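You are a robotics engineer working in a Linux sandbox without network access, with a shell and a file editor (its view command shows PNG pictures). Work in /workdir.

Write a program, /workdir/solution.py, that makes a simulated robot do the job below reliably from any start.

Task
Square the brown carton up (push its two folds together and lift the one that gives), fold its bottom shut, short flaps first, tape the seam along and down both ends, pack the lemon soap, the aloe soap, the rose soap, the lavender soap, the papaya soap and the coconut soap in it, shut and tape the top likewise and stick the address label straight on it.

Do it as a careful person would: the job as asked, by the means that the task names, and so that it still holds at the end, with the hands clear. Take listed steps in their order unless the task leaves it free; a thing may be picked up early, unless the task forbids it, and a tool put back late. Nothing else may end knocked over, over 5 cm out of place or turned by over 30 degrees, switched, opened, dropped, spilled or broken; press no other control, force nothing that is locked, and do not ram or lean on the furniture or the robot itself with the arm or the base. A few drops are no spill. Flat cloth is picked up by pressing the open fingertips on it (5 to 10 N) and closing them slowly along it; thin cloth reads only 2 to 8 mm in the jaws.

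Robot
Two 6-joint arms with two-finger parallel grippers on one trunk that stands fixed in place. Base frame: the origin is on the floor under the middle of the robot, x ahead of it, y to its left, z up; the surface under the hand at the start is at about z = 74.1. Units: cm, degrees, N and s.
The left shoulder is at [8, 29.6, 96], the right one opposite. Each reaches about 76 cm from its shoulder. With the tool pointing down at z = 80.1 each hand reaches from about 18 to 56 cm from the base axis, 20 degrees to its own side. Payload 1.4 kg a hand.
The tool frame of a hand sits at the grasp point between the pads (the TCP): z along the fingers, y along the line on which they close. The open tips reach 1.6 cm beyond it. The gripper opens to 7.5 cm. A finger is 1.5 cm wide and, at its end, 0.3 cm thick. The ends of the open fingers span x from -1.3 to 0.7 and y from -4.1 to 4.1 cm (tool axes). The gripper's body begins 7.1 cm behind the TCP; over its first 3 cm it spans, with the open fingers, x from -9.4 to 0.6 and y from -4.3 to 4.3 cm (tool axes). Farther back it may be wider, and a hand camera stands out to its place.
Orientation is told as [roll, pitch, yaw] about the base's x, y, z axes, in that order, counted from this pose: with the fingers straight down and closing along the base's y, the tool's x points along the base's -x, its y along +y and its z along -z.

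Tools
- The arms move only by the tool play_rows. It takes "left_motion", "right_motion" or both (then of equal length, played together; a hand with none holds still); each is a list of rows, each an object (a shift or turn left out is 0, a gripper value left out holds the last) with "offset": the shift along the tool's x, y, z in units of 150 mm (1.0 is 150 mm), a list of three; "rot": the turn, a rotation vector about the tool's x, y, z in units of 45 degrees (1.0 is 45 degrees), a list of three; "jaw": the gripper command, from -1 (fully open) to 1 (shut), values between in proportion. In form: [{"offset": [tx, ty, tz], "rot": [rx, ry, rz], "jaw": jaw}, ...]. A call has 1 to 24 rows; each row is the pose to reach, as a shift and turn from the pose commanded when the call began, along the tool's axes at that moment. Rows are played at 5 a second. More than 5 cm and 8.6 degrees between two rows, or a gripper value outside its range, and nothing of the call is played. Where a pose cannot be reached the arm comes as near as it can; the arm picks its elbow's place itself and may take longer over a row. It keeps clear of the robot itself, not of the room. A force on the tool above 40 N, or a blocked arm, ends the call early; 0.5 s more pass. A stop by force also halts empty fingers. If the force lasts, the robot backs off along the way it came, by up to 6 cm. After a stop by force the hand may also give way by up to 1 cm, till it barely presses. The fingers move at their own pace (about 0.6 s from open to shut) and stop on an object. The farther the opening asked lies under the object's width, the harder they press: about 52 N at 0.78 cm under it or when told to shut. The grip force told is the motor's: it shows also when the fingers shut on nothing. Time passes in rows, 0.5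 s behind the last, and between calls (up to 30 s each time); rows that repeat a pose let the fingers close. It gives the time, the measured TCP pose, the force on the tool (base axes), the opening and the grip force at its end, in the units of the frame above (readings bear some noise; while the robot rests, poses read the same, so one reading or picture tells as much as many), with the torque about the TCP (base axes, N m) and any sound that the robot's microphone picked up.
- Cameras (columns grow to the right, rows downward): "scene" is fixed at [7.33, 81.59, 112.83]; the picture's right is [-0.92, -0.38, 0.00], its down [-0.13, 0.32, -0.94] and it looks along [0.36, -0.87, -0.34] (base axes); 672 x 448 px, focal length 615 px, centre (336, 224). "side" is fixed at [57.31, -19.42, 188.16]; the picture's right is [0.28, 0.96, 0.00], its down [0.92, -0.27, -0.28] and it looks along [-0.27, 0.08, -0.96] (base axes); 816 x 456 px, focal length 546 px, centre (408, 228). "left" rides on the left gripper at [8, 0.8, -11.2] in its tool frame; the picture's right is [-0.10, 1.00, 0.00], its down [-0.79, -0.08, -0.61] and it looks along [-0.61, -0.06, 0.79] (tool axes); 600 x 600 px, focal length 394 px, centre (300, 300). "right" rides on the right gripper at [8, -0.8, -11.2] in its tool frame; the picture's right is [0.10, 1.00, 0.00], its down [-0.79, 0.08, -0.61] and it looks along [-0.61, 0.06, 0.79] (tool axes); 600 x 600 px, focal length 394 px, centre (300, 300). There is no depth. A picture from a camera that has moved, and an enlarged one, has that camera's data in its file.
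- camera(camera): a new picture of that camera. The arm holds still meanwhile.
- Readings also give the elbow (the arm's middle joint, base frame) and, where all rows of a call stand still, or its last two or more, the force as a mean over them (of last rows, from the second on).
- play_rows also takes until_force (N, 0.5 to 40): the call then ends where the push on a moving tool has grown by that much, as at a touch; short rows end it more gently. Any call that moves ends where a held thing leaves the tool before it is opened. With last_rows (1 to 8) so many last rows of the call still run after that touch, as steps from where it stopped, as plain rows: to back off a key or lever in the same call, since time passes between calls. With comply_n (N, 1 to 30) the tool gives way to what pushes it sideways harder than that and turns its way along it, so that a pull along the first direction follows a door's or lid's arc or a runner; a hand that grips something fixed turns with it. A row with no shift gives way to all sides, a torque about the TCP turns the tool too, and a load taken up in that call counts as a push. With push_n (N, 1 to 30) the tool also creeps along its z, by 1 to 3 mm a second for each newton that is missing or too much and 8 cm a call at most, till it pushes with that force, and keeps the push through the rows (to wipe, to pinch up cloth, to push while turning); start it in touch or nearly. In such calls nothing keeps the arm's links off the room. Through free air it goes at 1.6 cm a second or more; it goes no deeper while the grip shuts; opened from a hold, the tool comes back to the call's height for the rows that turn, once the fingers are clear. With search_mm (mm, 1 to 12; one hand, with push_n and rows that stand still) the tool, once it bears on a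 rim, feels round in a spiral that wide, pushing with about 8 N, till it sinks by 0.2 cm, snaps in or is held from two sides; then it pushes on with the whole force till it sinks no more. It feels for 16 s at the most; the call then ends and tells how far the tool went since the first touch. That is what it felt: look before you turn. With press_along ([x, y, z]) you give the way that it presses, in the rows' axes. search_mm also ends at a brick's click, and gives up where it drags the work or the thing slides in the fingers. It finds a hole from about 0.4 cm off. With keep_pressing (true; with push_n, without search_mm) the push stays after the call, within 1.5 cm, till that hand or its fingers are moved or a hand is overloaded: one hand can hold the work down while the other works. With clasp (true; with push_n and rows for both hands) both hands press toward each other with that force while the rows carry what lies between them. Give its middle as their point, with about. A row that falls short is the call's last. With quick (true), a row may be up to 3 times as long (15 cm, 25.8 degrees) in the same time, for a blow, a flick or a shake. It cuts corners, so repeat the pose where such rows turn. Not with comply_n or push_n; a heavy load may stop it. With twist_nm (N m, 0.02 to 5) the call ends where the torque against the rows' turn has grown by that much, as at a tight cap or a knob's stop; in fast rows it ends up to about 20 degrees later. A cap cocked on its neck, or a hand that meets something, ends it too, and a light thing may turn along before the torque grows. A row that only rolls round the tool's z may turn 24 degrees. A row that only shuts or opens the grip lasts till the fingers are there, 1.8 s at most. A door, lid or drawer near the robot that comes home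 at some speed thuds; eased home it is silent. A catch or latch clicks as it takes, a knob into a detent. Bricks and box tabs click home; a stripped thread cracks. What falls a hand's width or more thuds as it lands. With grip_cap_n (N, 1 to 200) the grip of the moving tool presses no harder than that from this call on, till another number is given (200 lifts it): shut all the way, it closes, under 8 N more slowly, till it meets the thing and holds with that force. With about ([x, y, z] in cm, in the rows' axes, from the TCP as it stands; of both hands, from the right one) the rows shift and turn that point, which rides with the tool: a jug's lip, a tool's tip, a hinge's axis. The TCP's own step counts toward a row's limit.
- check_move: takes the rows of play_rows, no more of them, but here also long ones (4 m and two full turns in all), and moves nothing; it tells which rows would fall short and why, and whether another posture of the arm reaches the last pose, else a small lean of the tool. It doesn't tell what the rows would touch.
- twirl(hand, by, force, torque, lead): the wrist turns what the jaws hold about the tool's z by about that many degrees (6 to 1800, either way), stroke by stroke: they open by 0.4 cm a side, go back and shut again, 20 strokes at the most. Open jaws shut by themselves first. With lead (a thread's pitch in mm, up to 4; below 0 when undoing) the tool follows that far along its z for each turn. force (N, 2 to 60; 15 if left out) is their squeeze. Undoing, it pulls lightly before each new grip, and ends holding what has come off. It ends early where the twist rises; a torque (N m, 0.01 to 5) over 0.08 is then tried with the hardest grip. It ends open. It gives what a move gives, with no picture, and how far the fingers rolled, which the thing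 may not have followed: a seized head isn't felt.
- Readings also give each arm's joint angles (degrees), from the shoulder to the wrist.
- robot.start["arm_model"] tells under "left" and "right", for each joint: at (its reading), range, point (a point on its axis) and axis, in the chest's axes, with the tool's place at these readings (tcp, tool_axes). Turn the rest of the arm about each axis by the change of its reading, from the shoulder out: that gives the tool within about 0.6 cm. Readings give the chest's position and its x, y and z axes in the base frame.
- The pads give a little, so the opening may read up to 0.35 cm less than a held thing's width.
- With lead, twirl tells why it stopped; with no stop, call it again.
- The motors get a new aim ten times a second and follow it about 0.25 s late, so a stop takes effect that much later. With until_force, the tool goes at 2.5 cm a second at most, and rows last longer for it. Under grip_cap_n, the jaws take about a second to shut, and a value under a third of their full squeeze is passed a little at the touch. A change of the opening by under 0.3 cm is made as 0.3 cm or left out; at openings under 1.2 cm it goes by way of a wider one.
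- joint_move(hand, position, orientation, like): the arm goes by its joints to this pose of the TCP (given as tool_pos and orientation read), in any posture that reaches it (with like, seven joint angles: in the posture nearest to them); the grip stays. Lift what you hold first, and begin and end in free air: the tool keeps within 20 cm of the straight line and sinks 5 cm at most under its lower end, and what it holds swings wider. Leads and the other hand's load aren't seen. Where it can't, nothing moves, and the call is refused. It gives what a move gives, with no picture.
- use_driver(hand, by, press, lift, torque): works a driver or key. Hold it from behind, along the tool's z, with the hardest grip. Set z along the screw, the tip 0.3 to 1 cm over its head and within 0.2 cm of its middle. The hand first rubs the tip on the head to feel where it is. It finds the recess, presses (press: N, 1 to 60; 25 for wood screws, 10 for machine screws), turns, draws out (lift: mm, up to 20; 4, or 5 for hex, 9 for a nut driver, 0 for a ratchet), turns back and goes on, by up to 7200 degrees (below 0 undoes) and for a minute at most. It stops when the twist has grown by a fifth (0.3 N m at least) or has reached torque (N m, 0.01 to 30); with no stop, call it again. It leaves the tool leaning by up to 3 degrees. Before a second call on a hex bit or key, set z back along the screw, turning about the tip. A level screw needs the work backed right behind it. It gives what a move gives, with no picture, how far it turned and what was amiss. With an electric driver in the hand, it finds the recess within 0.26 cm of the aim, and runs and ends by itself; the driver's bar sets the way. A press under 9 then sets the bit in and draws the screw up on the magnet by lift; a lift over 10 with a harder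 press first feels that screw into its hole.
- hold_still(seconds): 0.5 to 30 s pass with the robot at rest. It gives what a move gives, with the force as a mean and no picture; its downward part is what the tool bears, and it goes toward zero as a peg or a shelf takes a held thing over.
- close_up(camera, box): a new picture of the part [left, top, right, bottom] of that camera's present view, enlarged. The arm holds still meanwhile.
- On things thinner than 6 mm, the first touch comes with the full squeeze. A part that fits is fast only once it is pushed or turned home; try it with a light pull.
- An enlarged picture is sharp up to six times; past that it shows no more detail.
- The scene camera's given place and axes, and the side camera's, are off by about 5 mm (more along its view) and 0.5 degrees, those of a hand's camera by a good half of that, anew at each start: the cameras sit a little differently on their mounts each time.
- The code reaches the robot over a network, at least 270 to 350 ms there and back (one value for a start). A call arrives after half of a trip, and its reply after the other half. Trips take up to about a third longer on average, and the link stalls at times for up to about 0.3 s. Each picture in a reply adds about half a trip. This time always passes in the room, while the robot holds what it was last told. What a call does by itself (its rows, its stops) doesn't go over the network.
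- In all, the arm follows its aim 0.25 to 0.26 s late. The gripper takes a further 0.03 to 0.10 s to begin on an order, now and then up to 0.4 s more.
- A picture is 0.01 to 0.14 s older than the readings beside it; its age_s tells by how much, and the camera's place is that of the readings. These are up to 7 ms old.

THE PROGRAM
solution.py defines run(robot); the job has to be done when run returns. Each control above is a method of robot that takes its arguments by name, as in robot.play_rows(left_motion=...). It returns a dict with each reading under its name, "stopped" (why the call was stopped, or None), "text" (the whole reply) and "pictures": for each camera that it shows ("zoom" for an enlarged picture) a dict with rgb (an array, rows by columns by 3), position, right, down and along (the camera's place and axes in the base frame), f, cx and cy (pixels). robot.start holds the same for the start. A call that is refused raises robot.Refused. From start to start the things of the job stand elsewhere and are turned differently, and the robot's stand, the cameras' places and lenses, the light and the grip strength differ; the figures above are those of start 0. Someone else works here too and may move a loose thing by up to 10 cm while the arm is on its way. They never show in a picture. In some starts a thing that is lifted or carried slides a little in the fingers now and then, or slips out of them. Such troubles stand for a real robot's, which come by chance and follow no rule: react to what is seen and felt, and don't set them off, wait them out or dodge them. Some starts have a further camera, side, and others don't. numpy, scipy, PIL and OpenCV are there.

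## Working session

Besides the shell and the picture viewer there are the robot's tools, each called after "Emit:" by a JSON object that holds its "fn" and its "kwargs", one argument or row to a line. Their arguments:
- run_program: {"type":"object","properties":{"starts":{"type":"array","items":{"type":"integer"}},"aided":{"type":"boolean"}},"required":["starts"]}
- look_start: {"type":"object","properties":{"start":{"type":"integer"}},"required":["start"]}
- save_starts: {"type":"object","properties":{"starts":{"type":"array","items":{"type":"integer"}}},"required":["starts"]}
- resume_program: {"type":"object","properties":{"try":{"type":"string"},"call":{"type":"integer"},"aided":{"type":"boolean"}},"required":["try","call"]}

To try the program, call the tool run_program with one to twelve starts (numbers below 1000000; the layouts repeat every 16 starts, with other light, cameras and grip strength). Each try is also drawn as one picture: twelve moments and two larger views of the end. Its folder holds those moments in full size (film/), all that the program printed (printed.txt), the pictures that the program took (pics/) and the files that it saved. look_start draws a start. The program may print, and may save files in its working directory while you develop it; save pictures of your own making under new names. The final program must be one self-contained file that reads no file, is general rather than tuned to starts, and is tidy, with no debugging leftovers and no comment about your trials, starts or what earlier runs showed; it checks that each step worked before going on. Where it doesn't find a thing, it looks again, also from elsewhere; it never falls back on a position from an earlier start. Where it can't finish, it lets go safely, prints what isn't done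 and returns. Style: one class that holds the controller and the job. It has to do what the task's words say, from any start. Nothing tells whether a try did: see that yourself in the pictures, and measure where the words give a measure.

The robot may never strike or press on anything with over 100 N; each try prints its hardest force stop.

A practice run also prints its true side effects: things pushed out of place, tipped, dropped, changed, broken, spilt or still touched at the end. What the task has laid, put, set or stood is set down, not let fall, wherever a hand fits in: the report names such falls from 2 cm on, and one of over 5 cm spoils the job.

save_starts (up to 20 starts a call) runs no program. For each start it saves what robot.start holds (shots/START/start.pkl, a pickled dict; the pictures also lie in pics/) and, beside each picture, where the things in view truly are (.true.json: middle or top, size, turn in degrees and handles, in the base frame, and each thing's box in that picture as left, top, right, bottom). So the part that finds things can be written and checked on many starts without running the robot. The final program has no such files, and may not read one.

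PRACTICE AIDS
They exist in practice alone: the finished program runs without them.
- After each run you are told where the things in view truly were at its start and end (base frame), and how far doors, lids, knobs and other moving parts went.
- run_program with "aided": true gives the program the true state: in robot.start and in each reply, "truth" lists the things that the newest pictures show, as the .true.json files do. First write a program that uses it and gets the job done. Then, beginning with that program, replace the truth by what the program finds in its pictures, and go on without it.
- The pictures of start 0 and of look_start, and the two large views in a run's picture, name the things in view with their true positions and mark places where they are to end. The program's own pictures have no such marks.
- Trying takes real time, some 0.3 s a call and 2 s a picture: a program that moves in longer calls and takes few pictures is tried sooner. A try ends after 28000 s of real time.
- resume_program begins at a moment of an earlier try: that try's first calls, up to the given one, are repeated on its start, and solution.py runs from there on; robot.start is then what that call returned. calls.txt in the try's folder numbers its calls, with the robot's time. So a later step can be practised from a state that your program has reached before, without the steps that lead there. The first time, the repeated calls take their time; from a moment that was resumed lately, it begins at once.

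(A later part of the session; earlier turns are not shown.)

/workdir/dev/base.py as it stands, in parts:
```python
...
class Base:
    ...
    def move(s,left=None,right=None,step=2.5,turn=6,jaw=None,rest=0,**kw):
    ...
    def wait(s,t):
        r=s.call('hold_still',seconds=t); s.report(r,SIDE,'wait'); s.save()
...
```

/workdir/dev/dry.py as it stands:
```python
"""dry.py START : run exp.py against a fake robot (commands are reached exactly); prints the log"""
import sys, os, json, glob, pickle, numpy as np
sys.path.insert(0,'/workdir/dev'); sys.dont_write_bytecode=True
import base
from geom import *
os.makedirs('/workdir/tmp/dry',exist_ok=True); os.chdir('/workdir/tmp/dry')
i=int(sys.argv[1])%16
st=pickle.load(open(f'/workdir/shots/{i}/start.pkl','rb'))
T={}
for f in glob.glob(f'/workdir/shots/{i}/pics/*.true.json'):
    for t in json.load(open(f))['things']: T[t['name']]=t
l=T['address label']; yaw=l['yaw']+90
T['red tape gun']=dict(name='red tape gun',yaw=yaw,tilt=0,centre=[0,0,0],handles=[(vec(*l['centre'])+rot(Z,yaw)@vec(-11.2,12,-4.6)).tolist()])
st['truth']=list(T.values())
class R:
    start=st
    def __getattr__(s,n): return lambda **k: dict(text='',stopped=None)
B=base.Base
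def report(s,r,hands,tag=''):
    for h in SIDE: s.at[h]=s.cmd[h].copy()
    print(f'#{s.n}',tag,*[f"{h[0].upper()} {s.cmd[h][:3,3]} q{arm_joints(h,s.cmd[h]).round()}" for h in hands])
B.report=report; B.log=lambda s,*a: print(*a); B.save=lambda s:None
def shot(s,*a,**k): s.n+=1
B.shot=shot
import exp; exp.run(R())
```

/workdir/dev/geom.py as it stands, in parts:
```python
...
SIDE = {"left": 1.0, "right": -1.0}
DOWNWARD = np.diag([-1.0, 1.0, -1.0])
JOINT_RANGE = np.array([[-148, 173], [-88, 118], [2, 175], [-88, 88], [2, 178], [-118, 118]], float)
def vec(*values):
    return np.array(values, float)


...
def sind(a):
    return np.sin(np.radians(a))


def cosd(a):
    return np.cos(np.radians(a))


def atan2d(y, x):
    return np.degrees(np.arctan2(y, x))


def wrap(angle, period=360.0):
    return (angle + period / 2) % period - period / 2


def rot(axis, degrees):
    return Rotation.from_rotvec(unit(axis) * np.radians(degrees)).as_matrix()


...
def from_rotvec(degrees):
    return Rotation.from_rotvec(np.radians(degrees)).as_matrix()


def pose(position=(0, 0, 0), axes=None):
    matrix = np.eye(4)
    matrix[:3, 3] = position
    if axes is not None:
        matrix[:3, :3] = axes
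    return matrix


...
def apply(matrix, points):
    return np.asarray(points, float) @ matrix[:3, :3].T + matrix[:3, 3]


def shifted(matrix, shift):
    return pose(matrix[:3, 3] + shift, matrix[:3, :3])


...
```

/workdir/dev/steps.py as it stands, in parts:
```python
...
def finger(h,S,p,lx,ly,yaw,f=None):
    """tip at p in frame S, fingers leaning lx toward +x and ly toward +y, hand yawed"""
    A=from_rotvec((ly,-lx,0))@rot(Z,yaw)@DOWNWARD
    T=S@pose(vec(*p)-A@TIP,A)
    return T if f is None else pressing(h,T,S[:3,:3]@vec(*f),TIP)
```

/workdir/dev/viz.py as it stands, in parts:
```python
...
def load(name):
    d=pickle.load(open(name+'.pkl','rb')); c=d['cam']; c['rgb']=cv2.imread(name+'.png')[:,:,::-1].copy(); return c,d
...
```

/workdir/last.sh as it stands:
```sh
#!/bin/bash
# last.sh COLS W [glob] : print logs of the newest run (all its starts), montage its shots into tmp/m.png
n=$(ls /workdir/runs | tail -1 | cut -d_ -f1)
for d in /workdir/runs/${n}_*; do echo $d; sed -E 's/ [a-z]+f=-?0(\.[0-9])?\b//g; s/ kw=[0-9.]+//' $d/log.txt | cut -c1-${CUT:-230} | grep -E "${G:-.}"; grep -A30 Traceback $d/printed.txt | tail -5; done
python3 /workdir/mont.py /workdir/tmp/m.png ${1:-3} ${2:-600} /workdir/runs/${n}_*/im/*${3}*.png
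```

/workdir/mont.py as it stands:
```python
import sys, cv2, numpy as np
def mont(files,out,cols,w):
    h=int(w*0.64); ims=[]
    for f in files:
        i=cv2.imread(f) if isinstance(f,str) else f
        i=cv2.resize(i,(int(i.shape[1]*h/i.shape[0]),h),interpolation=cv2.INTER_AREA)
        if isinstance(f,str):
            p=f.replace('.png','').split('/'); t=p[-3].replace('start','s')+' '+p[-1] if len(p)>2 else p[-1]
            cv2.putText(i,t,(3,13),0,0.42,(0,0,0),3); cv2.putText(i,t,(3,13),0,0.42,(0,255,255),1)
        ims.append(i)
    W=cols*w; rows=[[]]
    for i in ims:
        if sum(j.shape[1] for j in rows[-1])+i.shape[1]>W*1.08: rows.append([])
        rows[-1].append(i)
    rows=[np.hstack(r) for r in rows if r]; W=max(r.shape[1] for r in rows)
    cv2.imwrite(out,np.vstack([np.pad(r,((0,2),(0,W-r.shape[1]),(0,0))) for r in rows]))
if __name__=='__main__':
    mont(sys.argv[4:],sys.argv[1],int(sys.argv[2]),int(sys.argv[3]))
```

View /workdir/tmp/m.png

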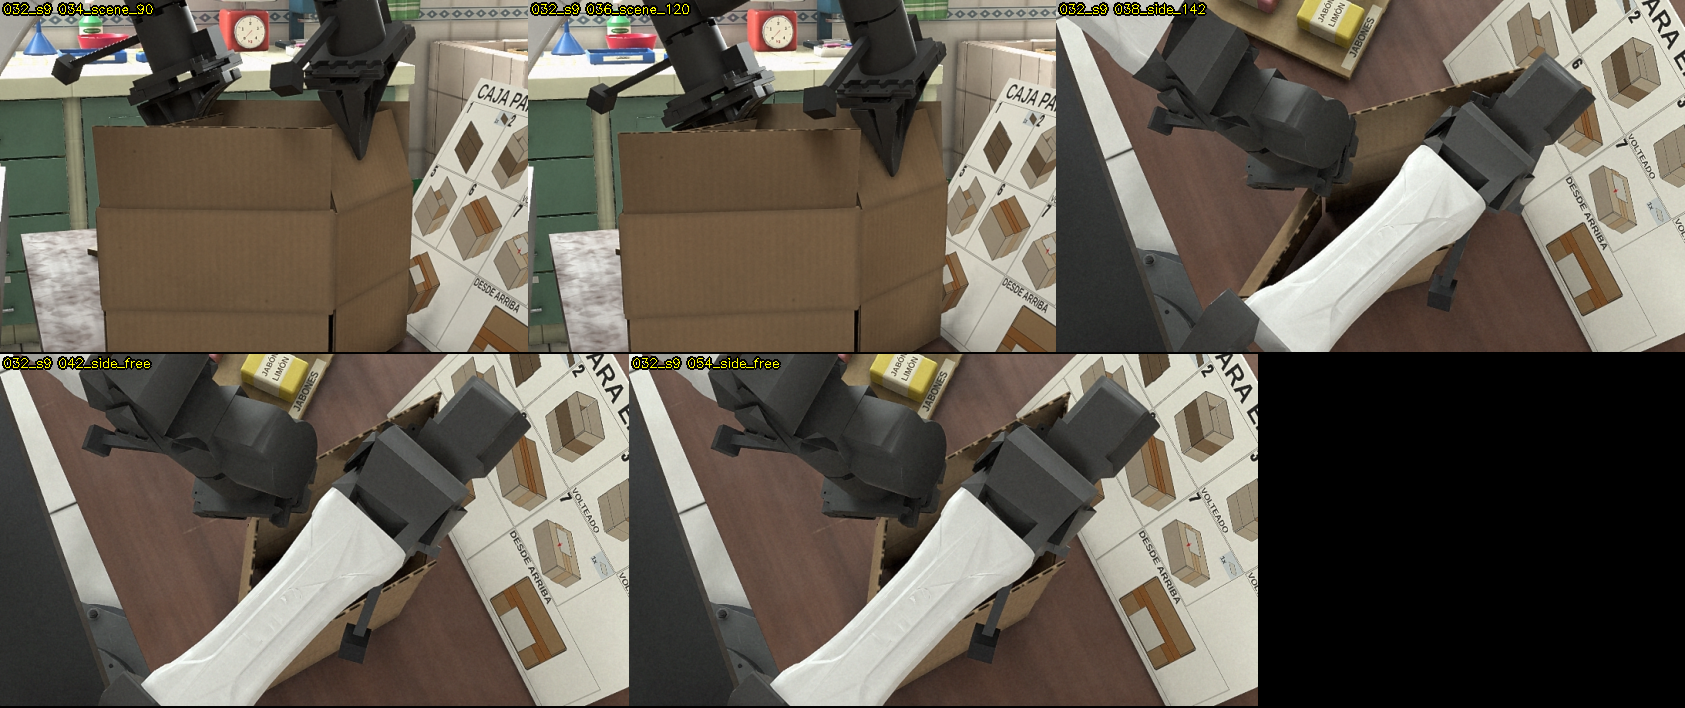

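```bash
cd /workdir
cat > dev/exp.py <<'EOF'
from steps import *
def run(robot):
    s=Base(robot,('031_start9',27))
    zt=s.mem['zt']; S=pose((48.1,1.3,zt),rot(Z,-31))@pose((0,-8.18,0)); s.mem['S']=S; mid=apply(S,(0,0,18))
    def short(sg,t,r=6,up=0):
        p=(sg*(11-r*sind(t)+.7*cosd(t)),2*sg,17.7+r*cosd(t)+.7*sind(t)+up)
        if sg<0: return finger('right',S,p,np.interp(t,[0,90],[12,0]),np.interp(t,[0,130],[38,22]),85)
        return finger('right',S,p,np.interp(t,[0,90],[8,-5]),np.interp(t,[0,130],[42,22]),85)
    def arc(sg,a,b,**k):
        s.move(right=[short(sg,t) for t in np.linspace(a,b,int(abs(b-a)/10)+2)],**k)
    s.move(right=shifted(s.cmd['right'],(0,0,8))@pose(axes=rot(Y,-15)))
    for sg in (-1,1):
        s.move(right=[short(sg,-25,up=4),short(sg,-25)])
        arc(sg,-25,40,step=1.2); s.shot('side',mid,18,'40')
        arc(sg,40,90,step=1.2); s.shot('side',mid,18,'90')
        arc(sg,90,150,step=1.2); s.shot('scene',mid,18,'150')
        s.wait(20)
        arc(sg,150,60,step=3)
        s.move(right=short(sg,60,up=6.5))
        s.shot('side',mid,18,'free')
EOF
python3 dev/dry.py 9 2>&1| grep -E "margin|Error"
```

```text
(no output)
```

Emit:
{"fn": "resume_program", "kwargs": {
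  "try": "031_start9",
  "call": 27,
  "aided": true
}}

```text
start 9: the program ran to its end; ended at 148 s after 23 calls; force stops 0; side effects: soap carton back bottom is still touched; picture: runs/033_start9/film.png
truly, at the start (base frame, cm): brown carton middle [39.3, -3.3, 74.2], turned -87.0 degrees; lemon soap middle [47.9, 20.5, 76.7], turned 42.0 degrees; brown carton inside top [34.9, -3.5, 82.4], turned -87.0 degrees; aloe soap middle [54.1, 26.2, 76.7], turned 42.0 degrees; rose soap middle [40.7, 28.4, 76.7], turned 42.0 degrees; lavender soap middle [46.9, 34.0, 76.7], turned 42.0 degrees; papaya soap middle [33.5, 36.3, 76.7], turned 42.0 degrees; coconut soap middle [39.7, 41.9, 76.7], turned 42.0 degrees; address label middle [46.0, -53.9, 82.6], turned -87.0 degrees; brown carton left bottom flap middle [30.4, -0.7, 74.9], turned to 0.0 degrees (shut 90.0, open 0.0); brown carton front bottom flap middle [30.2, -3.7, 74.2], turned to 0.0 degrees (shut 90.0, open 0.0); soap board middle [44.2, 30.8, 74.6], turned 42.0 degrees; brown carton left wall middle [39.2, -0.2, 74.9], turned to 2.0 degrees (shut 90.0, open 0.0); brown carton back bottom flap middle [31.1, -19.7, 75.2], turned to 0.0 degrees (shut 90.0, open 0.0); brown carton left top flap middle [47.9, 0.2, 74.9], turned to 0.0 degrees (shut 90.0, open 0.0); brown carton back wall middle [40.2, -19.2, 75.2], turned to 178.0 degrees (shut 90.0, open 0.0)
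truly, at the end (base frame, cm): brown carton middle [38.4, -11.8, 87.2], turned -33.0 degrees; lemon soap middle [47.9, 20.5, 76.7], turned 42.0 degrees; brown carton inside top [42.8, -4.9, 91.7], turned -33.0 degrees; aloe soap middle [54.1, 26.2, 76.7], turned 42.0 degrees; rose soap middle [40.7, 28.4, 76.7], turned 42.0 degrees; lavender soap middle [46.9, 34.0, 76.7], turned 42.0 degrees; papaya soap middle [33.5, 36.3, 76.7], turned 42.0 degrees; address label middle [46.0, -53.9, 82.6], turned -87.0 degrees; brown carton back bottom flap middle [47.9, 1.4, 96.3], turned to 1.5 degrees (shut 90.0, open 0.0); brown carton right bottom flap middle [52.2, -10.9, 95.9], turned to 7.0 degrees (shut 90.0, open 0.0); brown carton left bottom flap middle [33.6, 1.0, 95.9], turned to -2.4 degrees (shut 90.0, open 0.0); brown carton front bottom flap middle [40.4, -8.5, 93.6], turned to 71.0 degrees (shut 90.0, open 0.0); brown carton back wall middle [48.0, 1.5, 87.2], turned to 93.5 degrees (shut 90.0, open 0.0); brown carton left wall middle [33.8, 0.9, 87.2], turned to 86.5 degrees (shut 90.0, open 0.0); brown carton right wall middle [52.6, -11.2, 87.2], turned to 86.5 degrees (shut 90.0, open 0.0); brown carton back top flap middle [48.0, 1.4, 78.1], turned to 0.4 degrees (shut 90.0, open 0.0)
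truly, parts that move: brown carton left bottom flap turns from 90 (shut) to 0 (open) degrees: 0 at the start, -9 to 0 on the way, -2.4 at the end; brown carton front bottom flap turns from 90 (shut) to 0 (open) degrees: 0 at the start, 0 to 117.3 on the way, 71 at the end; brown carton left wall turns from 90 (shut) to 0 (open) degrees: 2 at the start, 2 to 93.8 on the way, 86.5 at the end; brown carton back bottom flap turns from 90 (shut) to 0 (open) degrees: 0 at the start, -7.5 to 4.1 on the way, 1.5 at the end; brown carton left top flap turns from 90 (shut) to 0 (open) degrees: 0 at the start, 0 to 0 on the way, -0 at the end; brown carton back wall turns from 90 (shut) to 0 (open) degrees: 178 at the start, 86.2 to 178 on the way, 93.5 at the end; brown carton right wall turns from 90 (shut) to 0 (open) degrees: 90.5 at the start, 64.6 to 93.8 on the way, 86.5 at the end; brown carton right bottom flap turns from 90 (shut) to 0 (open) degrees: -0 at the start, -3.5 to 18.8 on the way, 7 at the end
```

```bash
cd /workdir && CUT=190 ./last.sh 4 480 | grep -v " wait" | sed 's/G\[[^]]*\] yaw[-0-9.]* tilt[0-9]*//'
```

```text
/workdir/runs/033_start9
#28 t=70.8  | R [ 30.1 -32.2 103.4] e[ 0.1 -0.2 -0.6] a1.5 F[ 0.6 -0.6 -0.8] w0.0
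#29 t=74.7  | R [ 30.3  -0.5 101.1] e[0.5 0.5 3.3] a5.3 F[-2.6 -2.6  6.7] w0.0
#30 t=77.2  | R [ 35.9  -3.5 100.2] e[0.3 0.8 2.3] a5.4 F[-2.  -2.   4.8] w0.0
#31 shot side 40: C[40.4, -11.5, 87.2] yaw-30.0 tilt90 fbf=41.1 kbf=3.9 ktf=8.7 lbf=-1.5 lw=89.2
#32 t=80.1  | R [38.3 -3.7 96.8] e[0.3 2.  3.1] a7.4 F[-2.8  0.9  5.7] w0.0
#33 shot side 90: C[41.2, -12.5, 87.2] yaw-31.0 tilt90 fbf=69.6 kbf=2.9 lbf=-1.5 lw=93.8 rbf=-3.5 rw=93.8
#34 t=83.1  | R [38.3 -2.7 91. ] e[2.3 1.6 2.8] a7.7 F[1.9 1.1 2.7] w0.0 the right forearm leant on something, up to 6 N
#35 shot scene 150: C[41.2, -12.5, 87.2] yaw-30.0 tilt90 fbf=117.2 ftf=1.9 kbf=2.3 lbf=-1.5 lw=92.4
#37 t=107.6  | R [37.1 -5.1 96.6] e[ 0.2 -0.   0.1] a1.0 F[ 0.8  0.6 -0.2] w0.0 the right forearm leant on something, up to 4 N
#38 t=109.1  | R [ 37.1  -5.3 103. ] e[ 0.1 -0.2  0. ] a1.2 F[-0.5 -1.8 -0.4] w0.0
#39 shot side free: C[41.0, -12.6, 87.2] yaw-30.0 tilt90 fbf=70.4 kbf=2.1 ktf=2.7 lbf=-1.4 lw=92.3 rbf=-1.5
#40 t=112.7  | R [ 56.3 -12.3  98.4] e[0.1 0.  0.6] a0.8 F[1.2 0.5 0.6] w0.0
#41 t=115.2  | R [ 52.9 -10.6  98.9] e[ 2.1 -1.7  1. ] a4.8 F[ 0.9 -3.1  0.5] w0.0
#42 shot side 40: C[39.0, -11.6, 87.2] yaw-31.0 tilt90 fbf=70.4 kbf=1.6 lbf=-4.9 lw=85.5 rbf=10.9 rw=85.5
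#43 t=118.0  | R [52.6 -9.8 97.9] e[ 3.8 -2.3  4.2] a11.2 F[ 3.2 -5.9  6.6] w0.0
#44 shot side 90: C[39.0, -11.5, 87.2] yaw-31.0 tilt90 fbf=70.4 kbf=1.2 lbf=-5.5 lw=85.2 rbf=15.7 rw=85.2
#45 t=121.0  | R [53.8 -9.6 94.3] e[ 2.9 -0.9  6.1] a10.4 F[-0.8 -5.2 13.3] w0.0
#46 shot scene 150: C[38.8, -11.4, 87.2] yaw-31.0 tilt90 fbf=70.8 lbf=-8.5 lw=84.1 rbf=18.4 rw=84.1
#48 t=145.5  | R [52.1 -9.7 96.4] e[ 2.5 -1.6 -0.1] a4.7 F[ 5.3 -1.4  1. ] w0.0
#49 t=146.9  | R [ 49.8  -8.7 103.6] e[ 0.2 -0.5  0.6] a1.3 F[-2.9 -0.7 -1. ] w0.0
#50 shot side free: C[38.3, -11.8, 87.2] yaw-33.0 tilt90 fbf=71 kbf=1.4 lbf=-2.4 lw=86.5 rbf=7 rw=86.5
```

View /workdir/tmp/m.png

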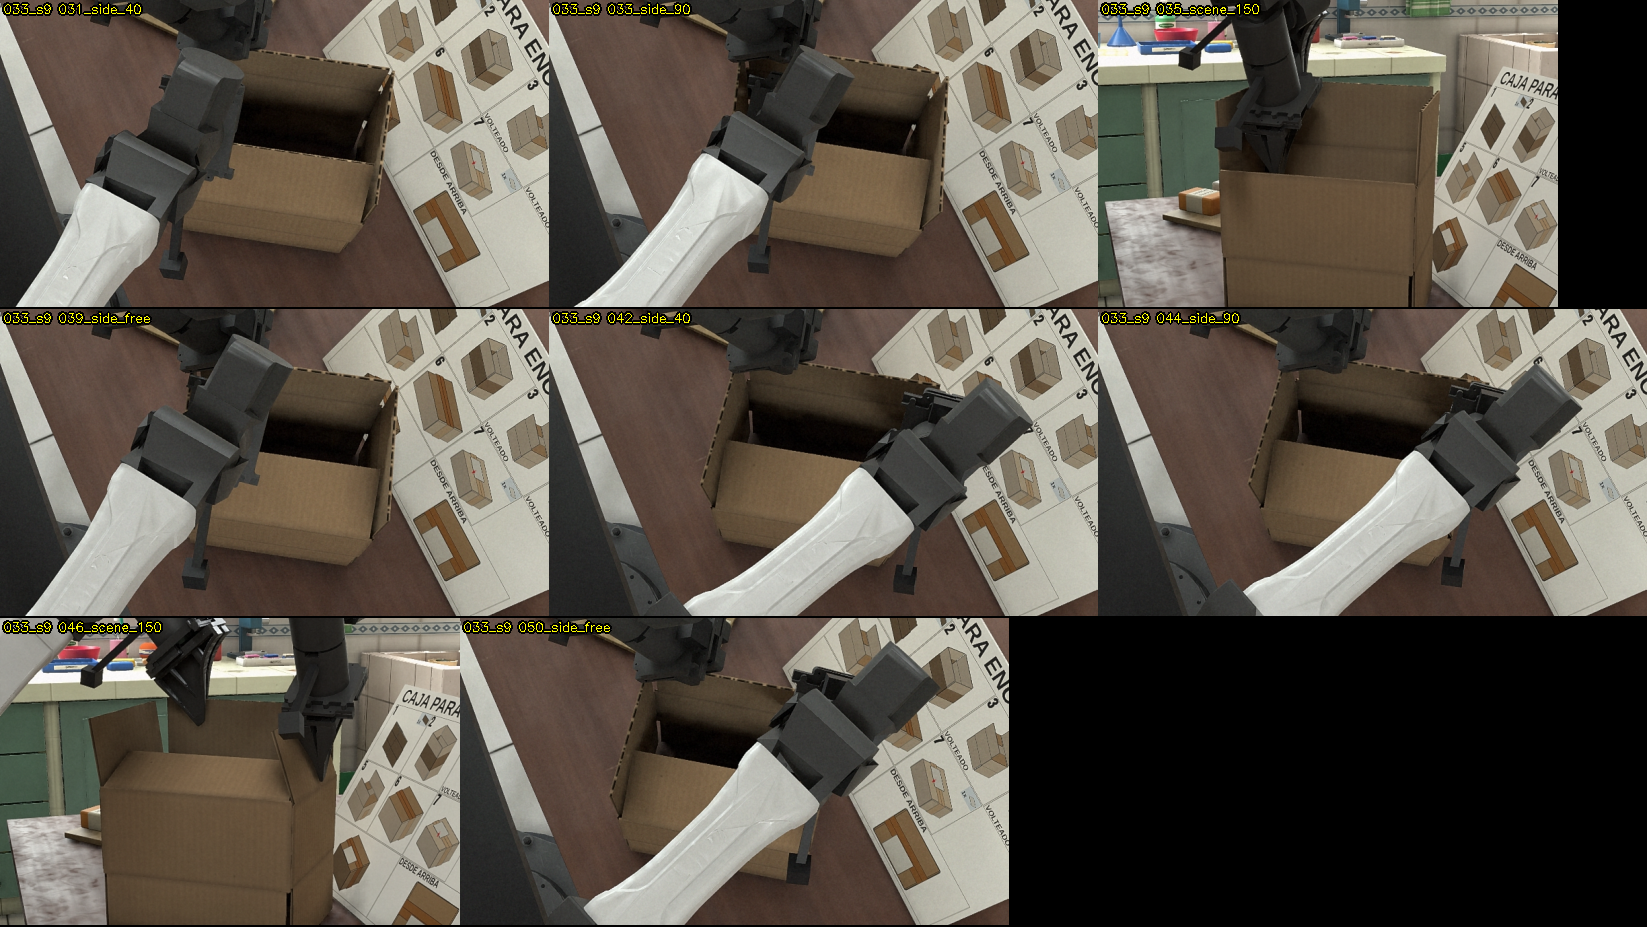

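```bash
cd /workdir
cat > dev/space.py <<'EOF'
from geom import *

TIP = vec(-0.3, 0, 1.6)
FINGER_BALLS = np.array([[0.1, .2, 1.1, .5], [-1.0, .2, 1.1, .5], [0, .4, -.5, .6], [-2.2, .4, -.5, .6], [-.2, .7, -2.1, .8], [-3.3, .7, -2.1, .8],
                         [-.4, .9, -3.8, 1], [-2.8, .9, -3.8, 1], [-5.1, .9, -3.8, 1], [-.7, 1.2, -5.8, 1.3], [-4.2, 1.2, -5.8, 1.3], [-7.8, 1.2, -5.8, 1.3]])
PALM_BALLS = np.array([[x, y, -8.8, 2] for x in (-1.2, -4.4, -7.6) for y in (-2.6, 0, 2.6)]
                      + [[-4.4, 0, -12.5, 3.2], [-4.4, 0, -16.6, 3.4], [-8.5, 0, -12, 1.5]]
                      + [[x, 0, -12.7, .9] for x in (.5, 2.5, 4.5, 6.5)] + [[9, 0, -12.5, 2]])


def arms_joints(hand, tools):
    """Joint angles for many tool poses, and the degrees left to the nearest stop."""
    side = SIDE[hand]
    knuckle = tools[:, :3, :3] @ vec(-4.4, 0, -16.63) + tools[:, :3, 3] - vec(6, 30 * side, 96)
    azimuth = atan2d(knuckle[:, 1], knuckle[:, 0])
    local = from_rotvec(-azimuth[:, None] * Z) @ tools[:, :3, :3] @ DOWNWARD
    pitch = atan2d(local[:, 0, 2], local[:, 2, 2])
    roll = -np.degrees(np.arcsin(np.clip(local[:, 1, 2], -1, 1)))
    spin = atan2d(local[:, 1, 0], local[:, 1, 1])
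    out = np.hypot(knuckle[:, 0], knuckle[:, 1]) - 2 + 7.4 * sind(pitch)
    up = knuckle[:, 2] + 7.4 * cosd(pitch)
    stretch = (out**2 + up**2 - 26.4**2 - 25.22**2) / (2 * 26.4 * 25.22)
    bend = np.degrees(np.arccos(np.clip(stretch, -1, 1)))
    q2 = atan2d(out, up) - atan2d(25.22 * sind(bend), 26.4 + 25.22 * cosd(bend))
    q3 = bend + 13.76
    joints = np.c_[-side * azimuth, q2, q3, wrap(pitch + 180 - q2 - q3), 90 + side * roll, side * spin]
    margin = np.minimum(joints - JOINT_RANGE[:, 0], JOINT_RANGE[:, 1] - joints).min(1)
    return joints, np.minimum(margin, (0.985 - stretch) * 150)


def arms_chain(hand, joints):
    """Tool poses, and the places of shoulder, elbow, forearm bend and both wrist joints."""
    side = SIDE[hand]
    q1, q2, q3, q4, q5, q6 = joints.T[:, :, None]
    out = cosd(q1) * X - side * sind(q1) * Y

    def along(angle):
        return sind(angle) * out + cosd(angle) * Z

    shoulder = vec(6, 30 * side, 96) + 2 * out
    elbow = shoulder + 26.4 * along(q2)
    wrist = elbow + 25.22 * along(q2 + q3 - 13.76)
    knuckle = wrist + 7.4 * along(q2 + q3 + q4)
    tools = np.tile(np.eye(4), (len(joints), 1, 1))
    tools[:, :3, :3] = (from_rotvec(-side * q1 * Z) @ from_rotvec((q2 + q3 + q4 - 180) * Y)
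                        @ from_rotvec(side * (q5 - 90) * X) @ from_rotvec(side * q6 * Z) @ DOWNWARD)
    tools[:, :3, 3] = knuckle + tools[:, :3, :3] @ vec(4.4, 0, 16.63)
    return tools, np.stack([shoulder, elbow, wrist - 20 * along(q2 + q3), wrist, knuckle + 5.5 * along(q2 + q3 + q4 - 90)], 1)


def arm_balls(hand, joints, opening, load=np.zeros((0, 4))):
    """Balls that cover an arm in many postures: centres and radii, fingertips first."""
    tools, places = arms_chain(hand, joints)
    fingers = (FINGER_BALLS + vec(0, opening / 2, 0, 0))[:, None] * np.array([[1, 1, 1, 1], [1, -1, 1, 1]])
    local = np.r_[fingers.reshape(-1, 4), PALM_BALLS, load]
    centres = [local[:, :3] @ tools[:, :3, :3].transpose(0, 2, 1) + tools[:, None, :3, 3], places[:, 4:]]
    for a, b, shares in ((0, 1, np.linspace(.4, 1, 4)), (2, 3, np.linspace(0, 1, 6))):
        centres.append(places[:, None, a] + shares[:, None] * (places[:, None, b] - places[:, None, a]))
    return np.concatenate(centres, 1), np.r_[local[:, 3], np.full(11, 3.8)]


def block_gaps(points, blocks):
    """Signed distance of points from the nearest of some blocks, each a pose and half sizes."""
    gaps = np.full(points.shape[:-1], 99.0)
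    for place, half in blocks:
        over = np.abs((points - place[:3, 3]) @ place[:3, :3]) - half
        gaps = np.minimum(gaps, np.sqrt((np.maximum(over, 0) ** 2).sum(-1)) + np.minimum(over.max(-1), 0))
    return gaps
EOF
cat dev/viz.py; cat > tmp/ov.py <<'EOF'
import sys; sys.path.insert(0,'/workdir/dev')
from space import *; import cv2,pickle
out=[]
for n in sys.argv[1:]:
    d=pickle.load(open(n[:-4]+'.pkl','rb')); im=cv2.imread(n); c=d['cam']; k=1.4
    im=cv2.resize(cv2.convertScaleAbs(im,alpha=1.6),None,fx=k,fy=k)
    for h in SIDE:
        q,_=arms_joints(h,d['at'][h][None]); C,R=arm_balls(h,q,d['width'][h])
        for p,r in zip(C[0],R):
            v=p-c['position']; z=v@c['along']
            if z>5: cv2.circle(im,(int(k*(c['cx']+c['f']*(v@c['right'])/z)),int(k*(c['cy']+c['f']*(v@c['down'])/z))),int(k*c['f']*r/z),(0,255,0) if h=='left' else (0,255,255),1)
    f=f'tmp/ov{len(out)}.png'; cv2.imwrite(f,im); out.append(f)
import os; os.system('python3 mont.py tmp/m.png 2 940 '+' '.join(out))
EOF
python3 tmp/ov.py runs/030_start9/im/021*.png runs/032_start9/im/042*.png runs/026_start0/im/002*.png runs/024_start15/im/034*.png
```

```text
import cv2, pickle, numpy as np
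from geom import *
def load(name):
    d=pickle.load(open(name+'.pkl','rb')); c=d['cam']; c['rgb']=cv2.imread(name+'.png')[:,:,::-1].copy(); return c,d
def proj(c,P):
    d=np.asarray(P,float)-c['position']; z=d@c['along']
    return np.stack([c['cx']+c['f']*(d@c['right'])/z,c['cy']+c['f']*(d@c['down'])/z],-1)
def rect(c,o,u,v,ur,vr,k=25,grid=True):
    a=np.arange(ur[0],ur[1],1/k); b=np.arange(vr[1],vr[0],-1/k)
    P=np.asarray(o)+a[None,:,None]*u+b[:,None,None]*v
    m=(proj(c,P)-.5).astype(np.float32)
    im=cv2.remap(c['rgb'][:,:,::-1].copy(),m[...,0],m[...,1],cv2.INTER_CUBIC)
    if grid:
        ov=im.copy()
        for x in range(int(ur[0]),int(ur[1])+1):
            px=int((x-ur[0])*k); cv2.line(ov,(px,0),(px,9999),(255,255,0) if x%5==0 else (160,160,160),1)
            if x%5==0: cv2.putText(im,str(x),(px+2,12),0,.45,(0,255,255),1);cv2.putText(ov,str(x),(px+2,12),0,.45,(0,255,255),1)
        for y in range(int(vr[0]),int(vr[1])+1):
            py=int((vr[1]-y)*k); cv2.line(ov,(0,py),(9999,py),(255,255,0) if y%5==0 else (160,160,160),1)
            if y%5==0: cv2.putText(im,str(y),(2,py-2),0,.45,(0,255,255),1);cv2.putText(ov,str(y),(2,py-2),0,.45,(0,255,255),1)
        im=cv2.addWeighted(im,.65,ov,.35,0)
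    return im
```

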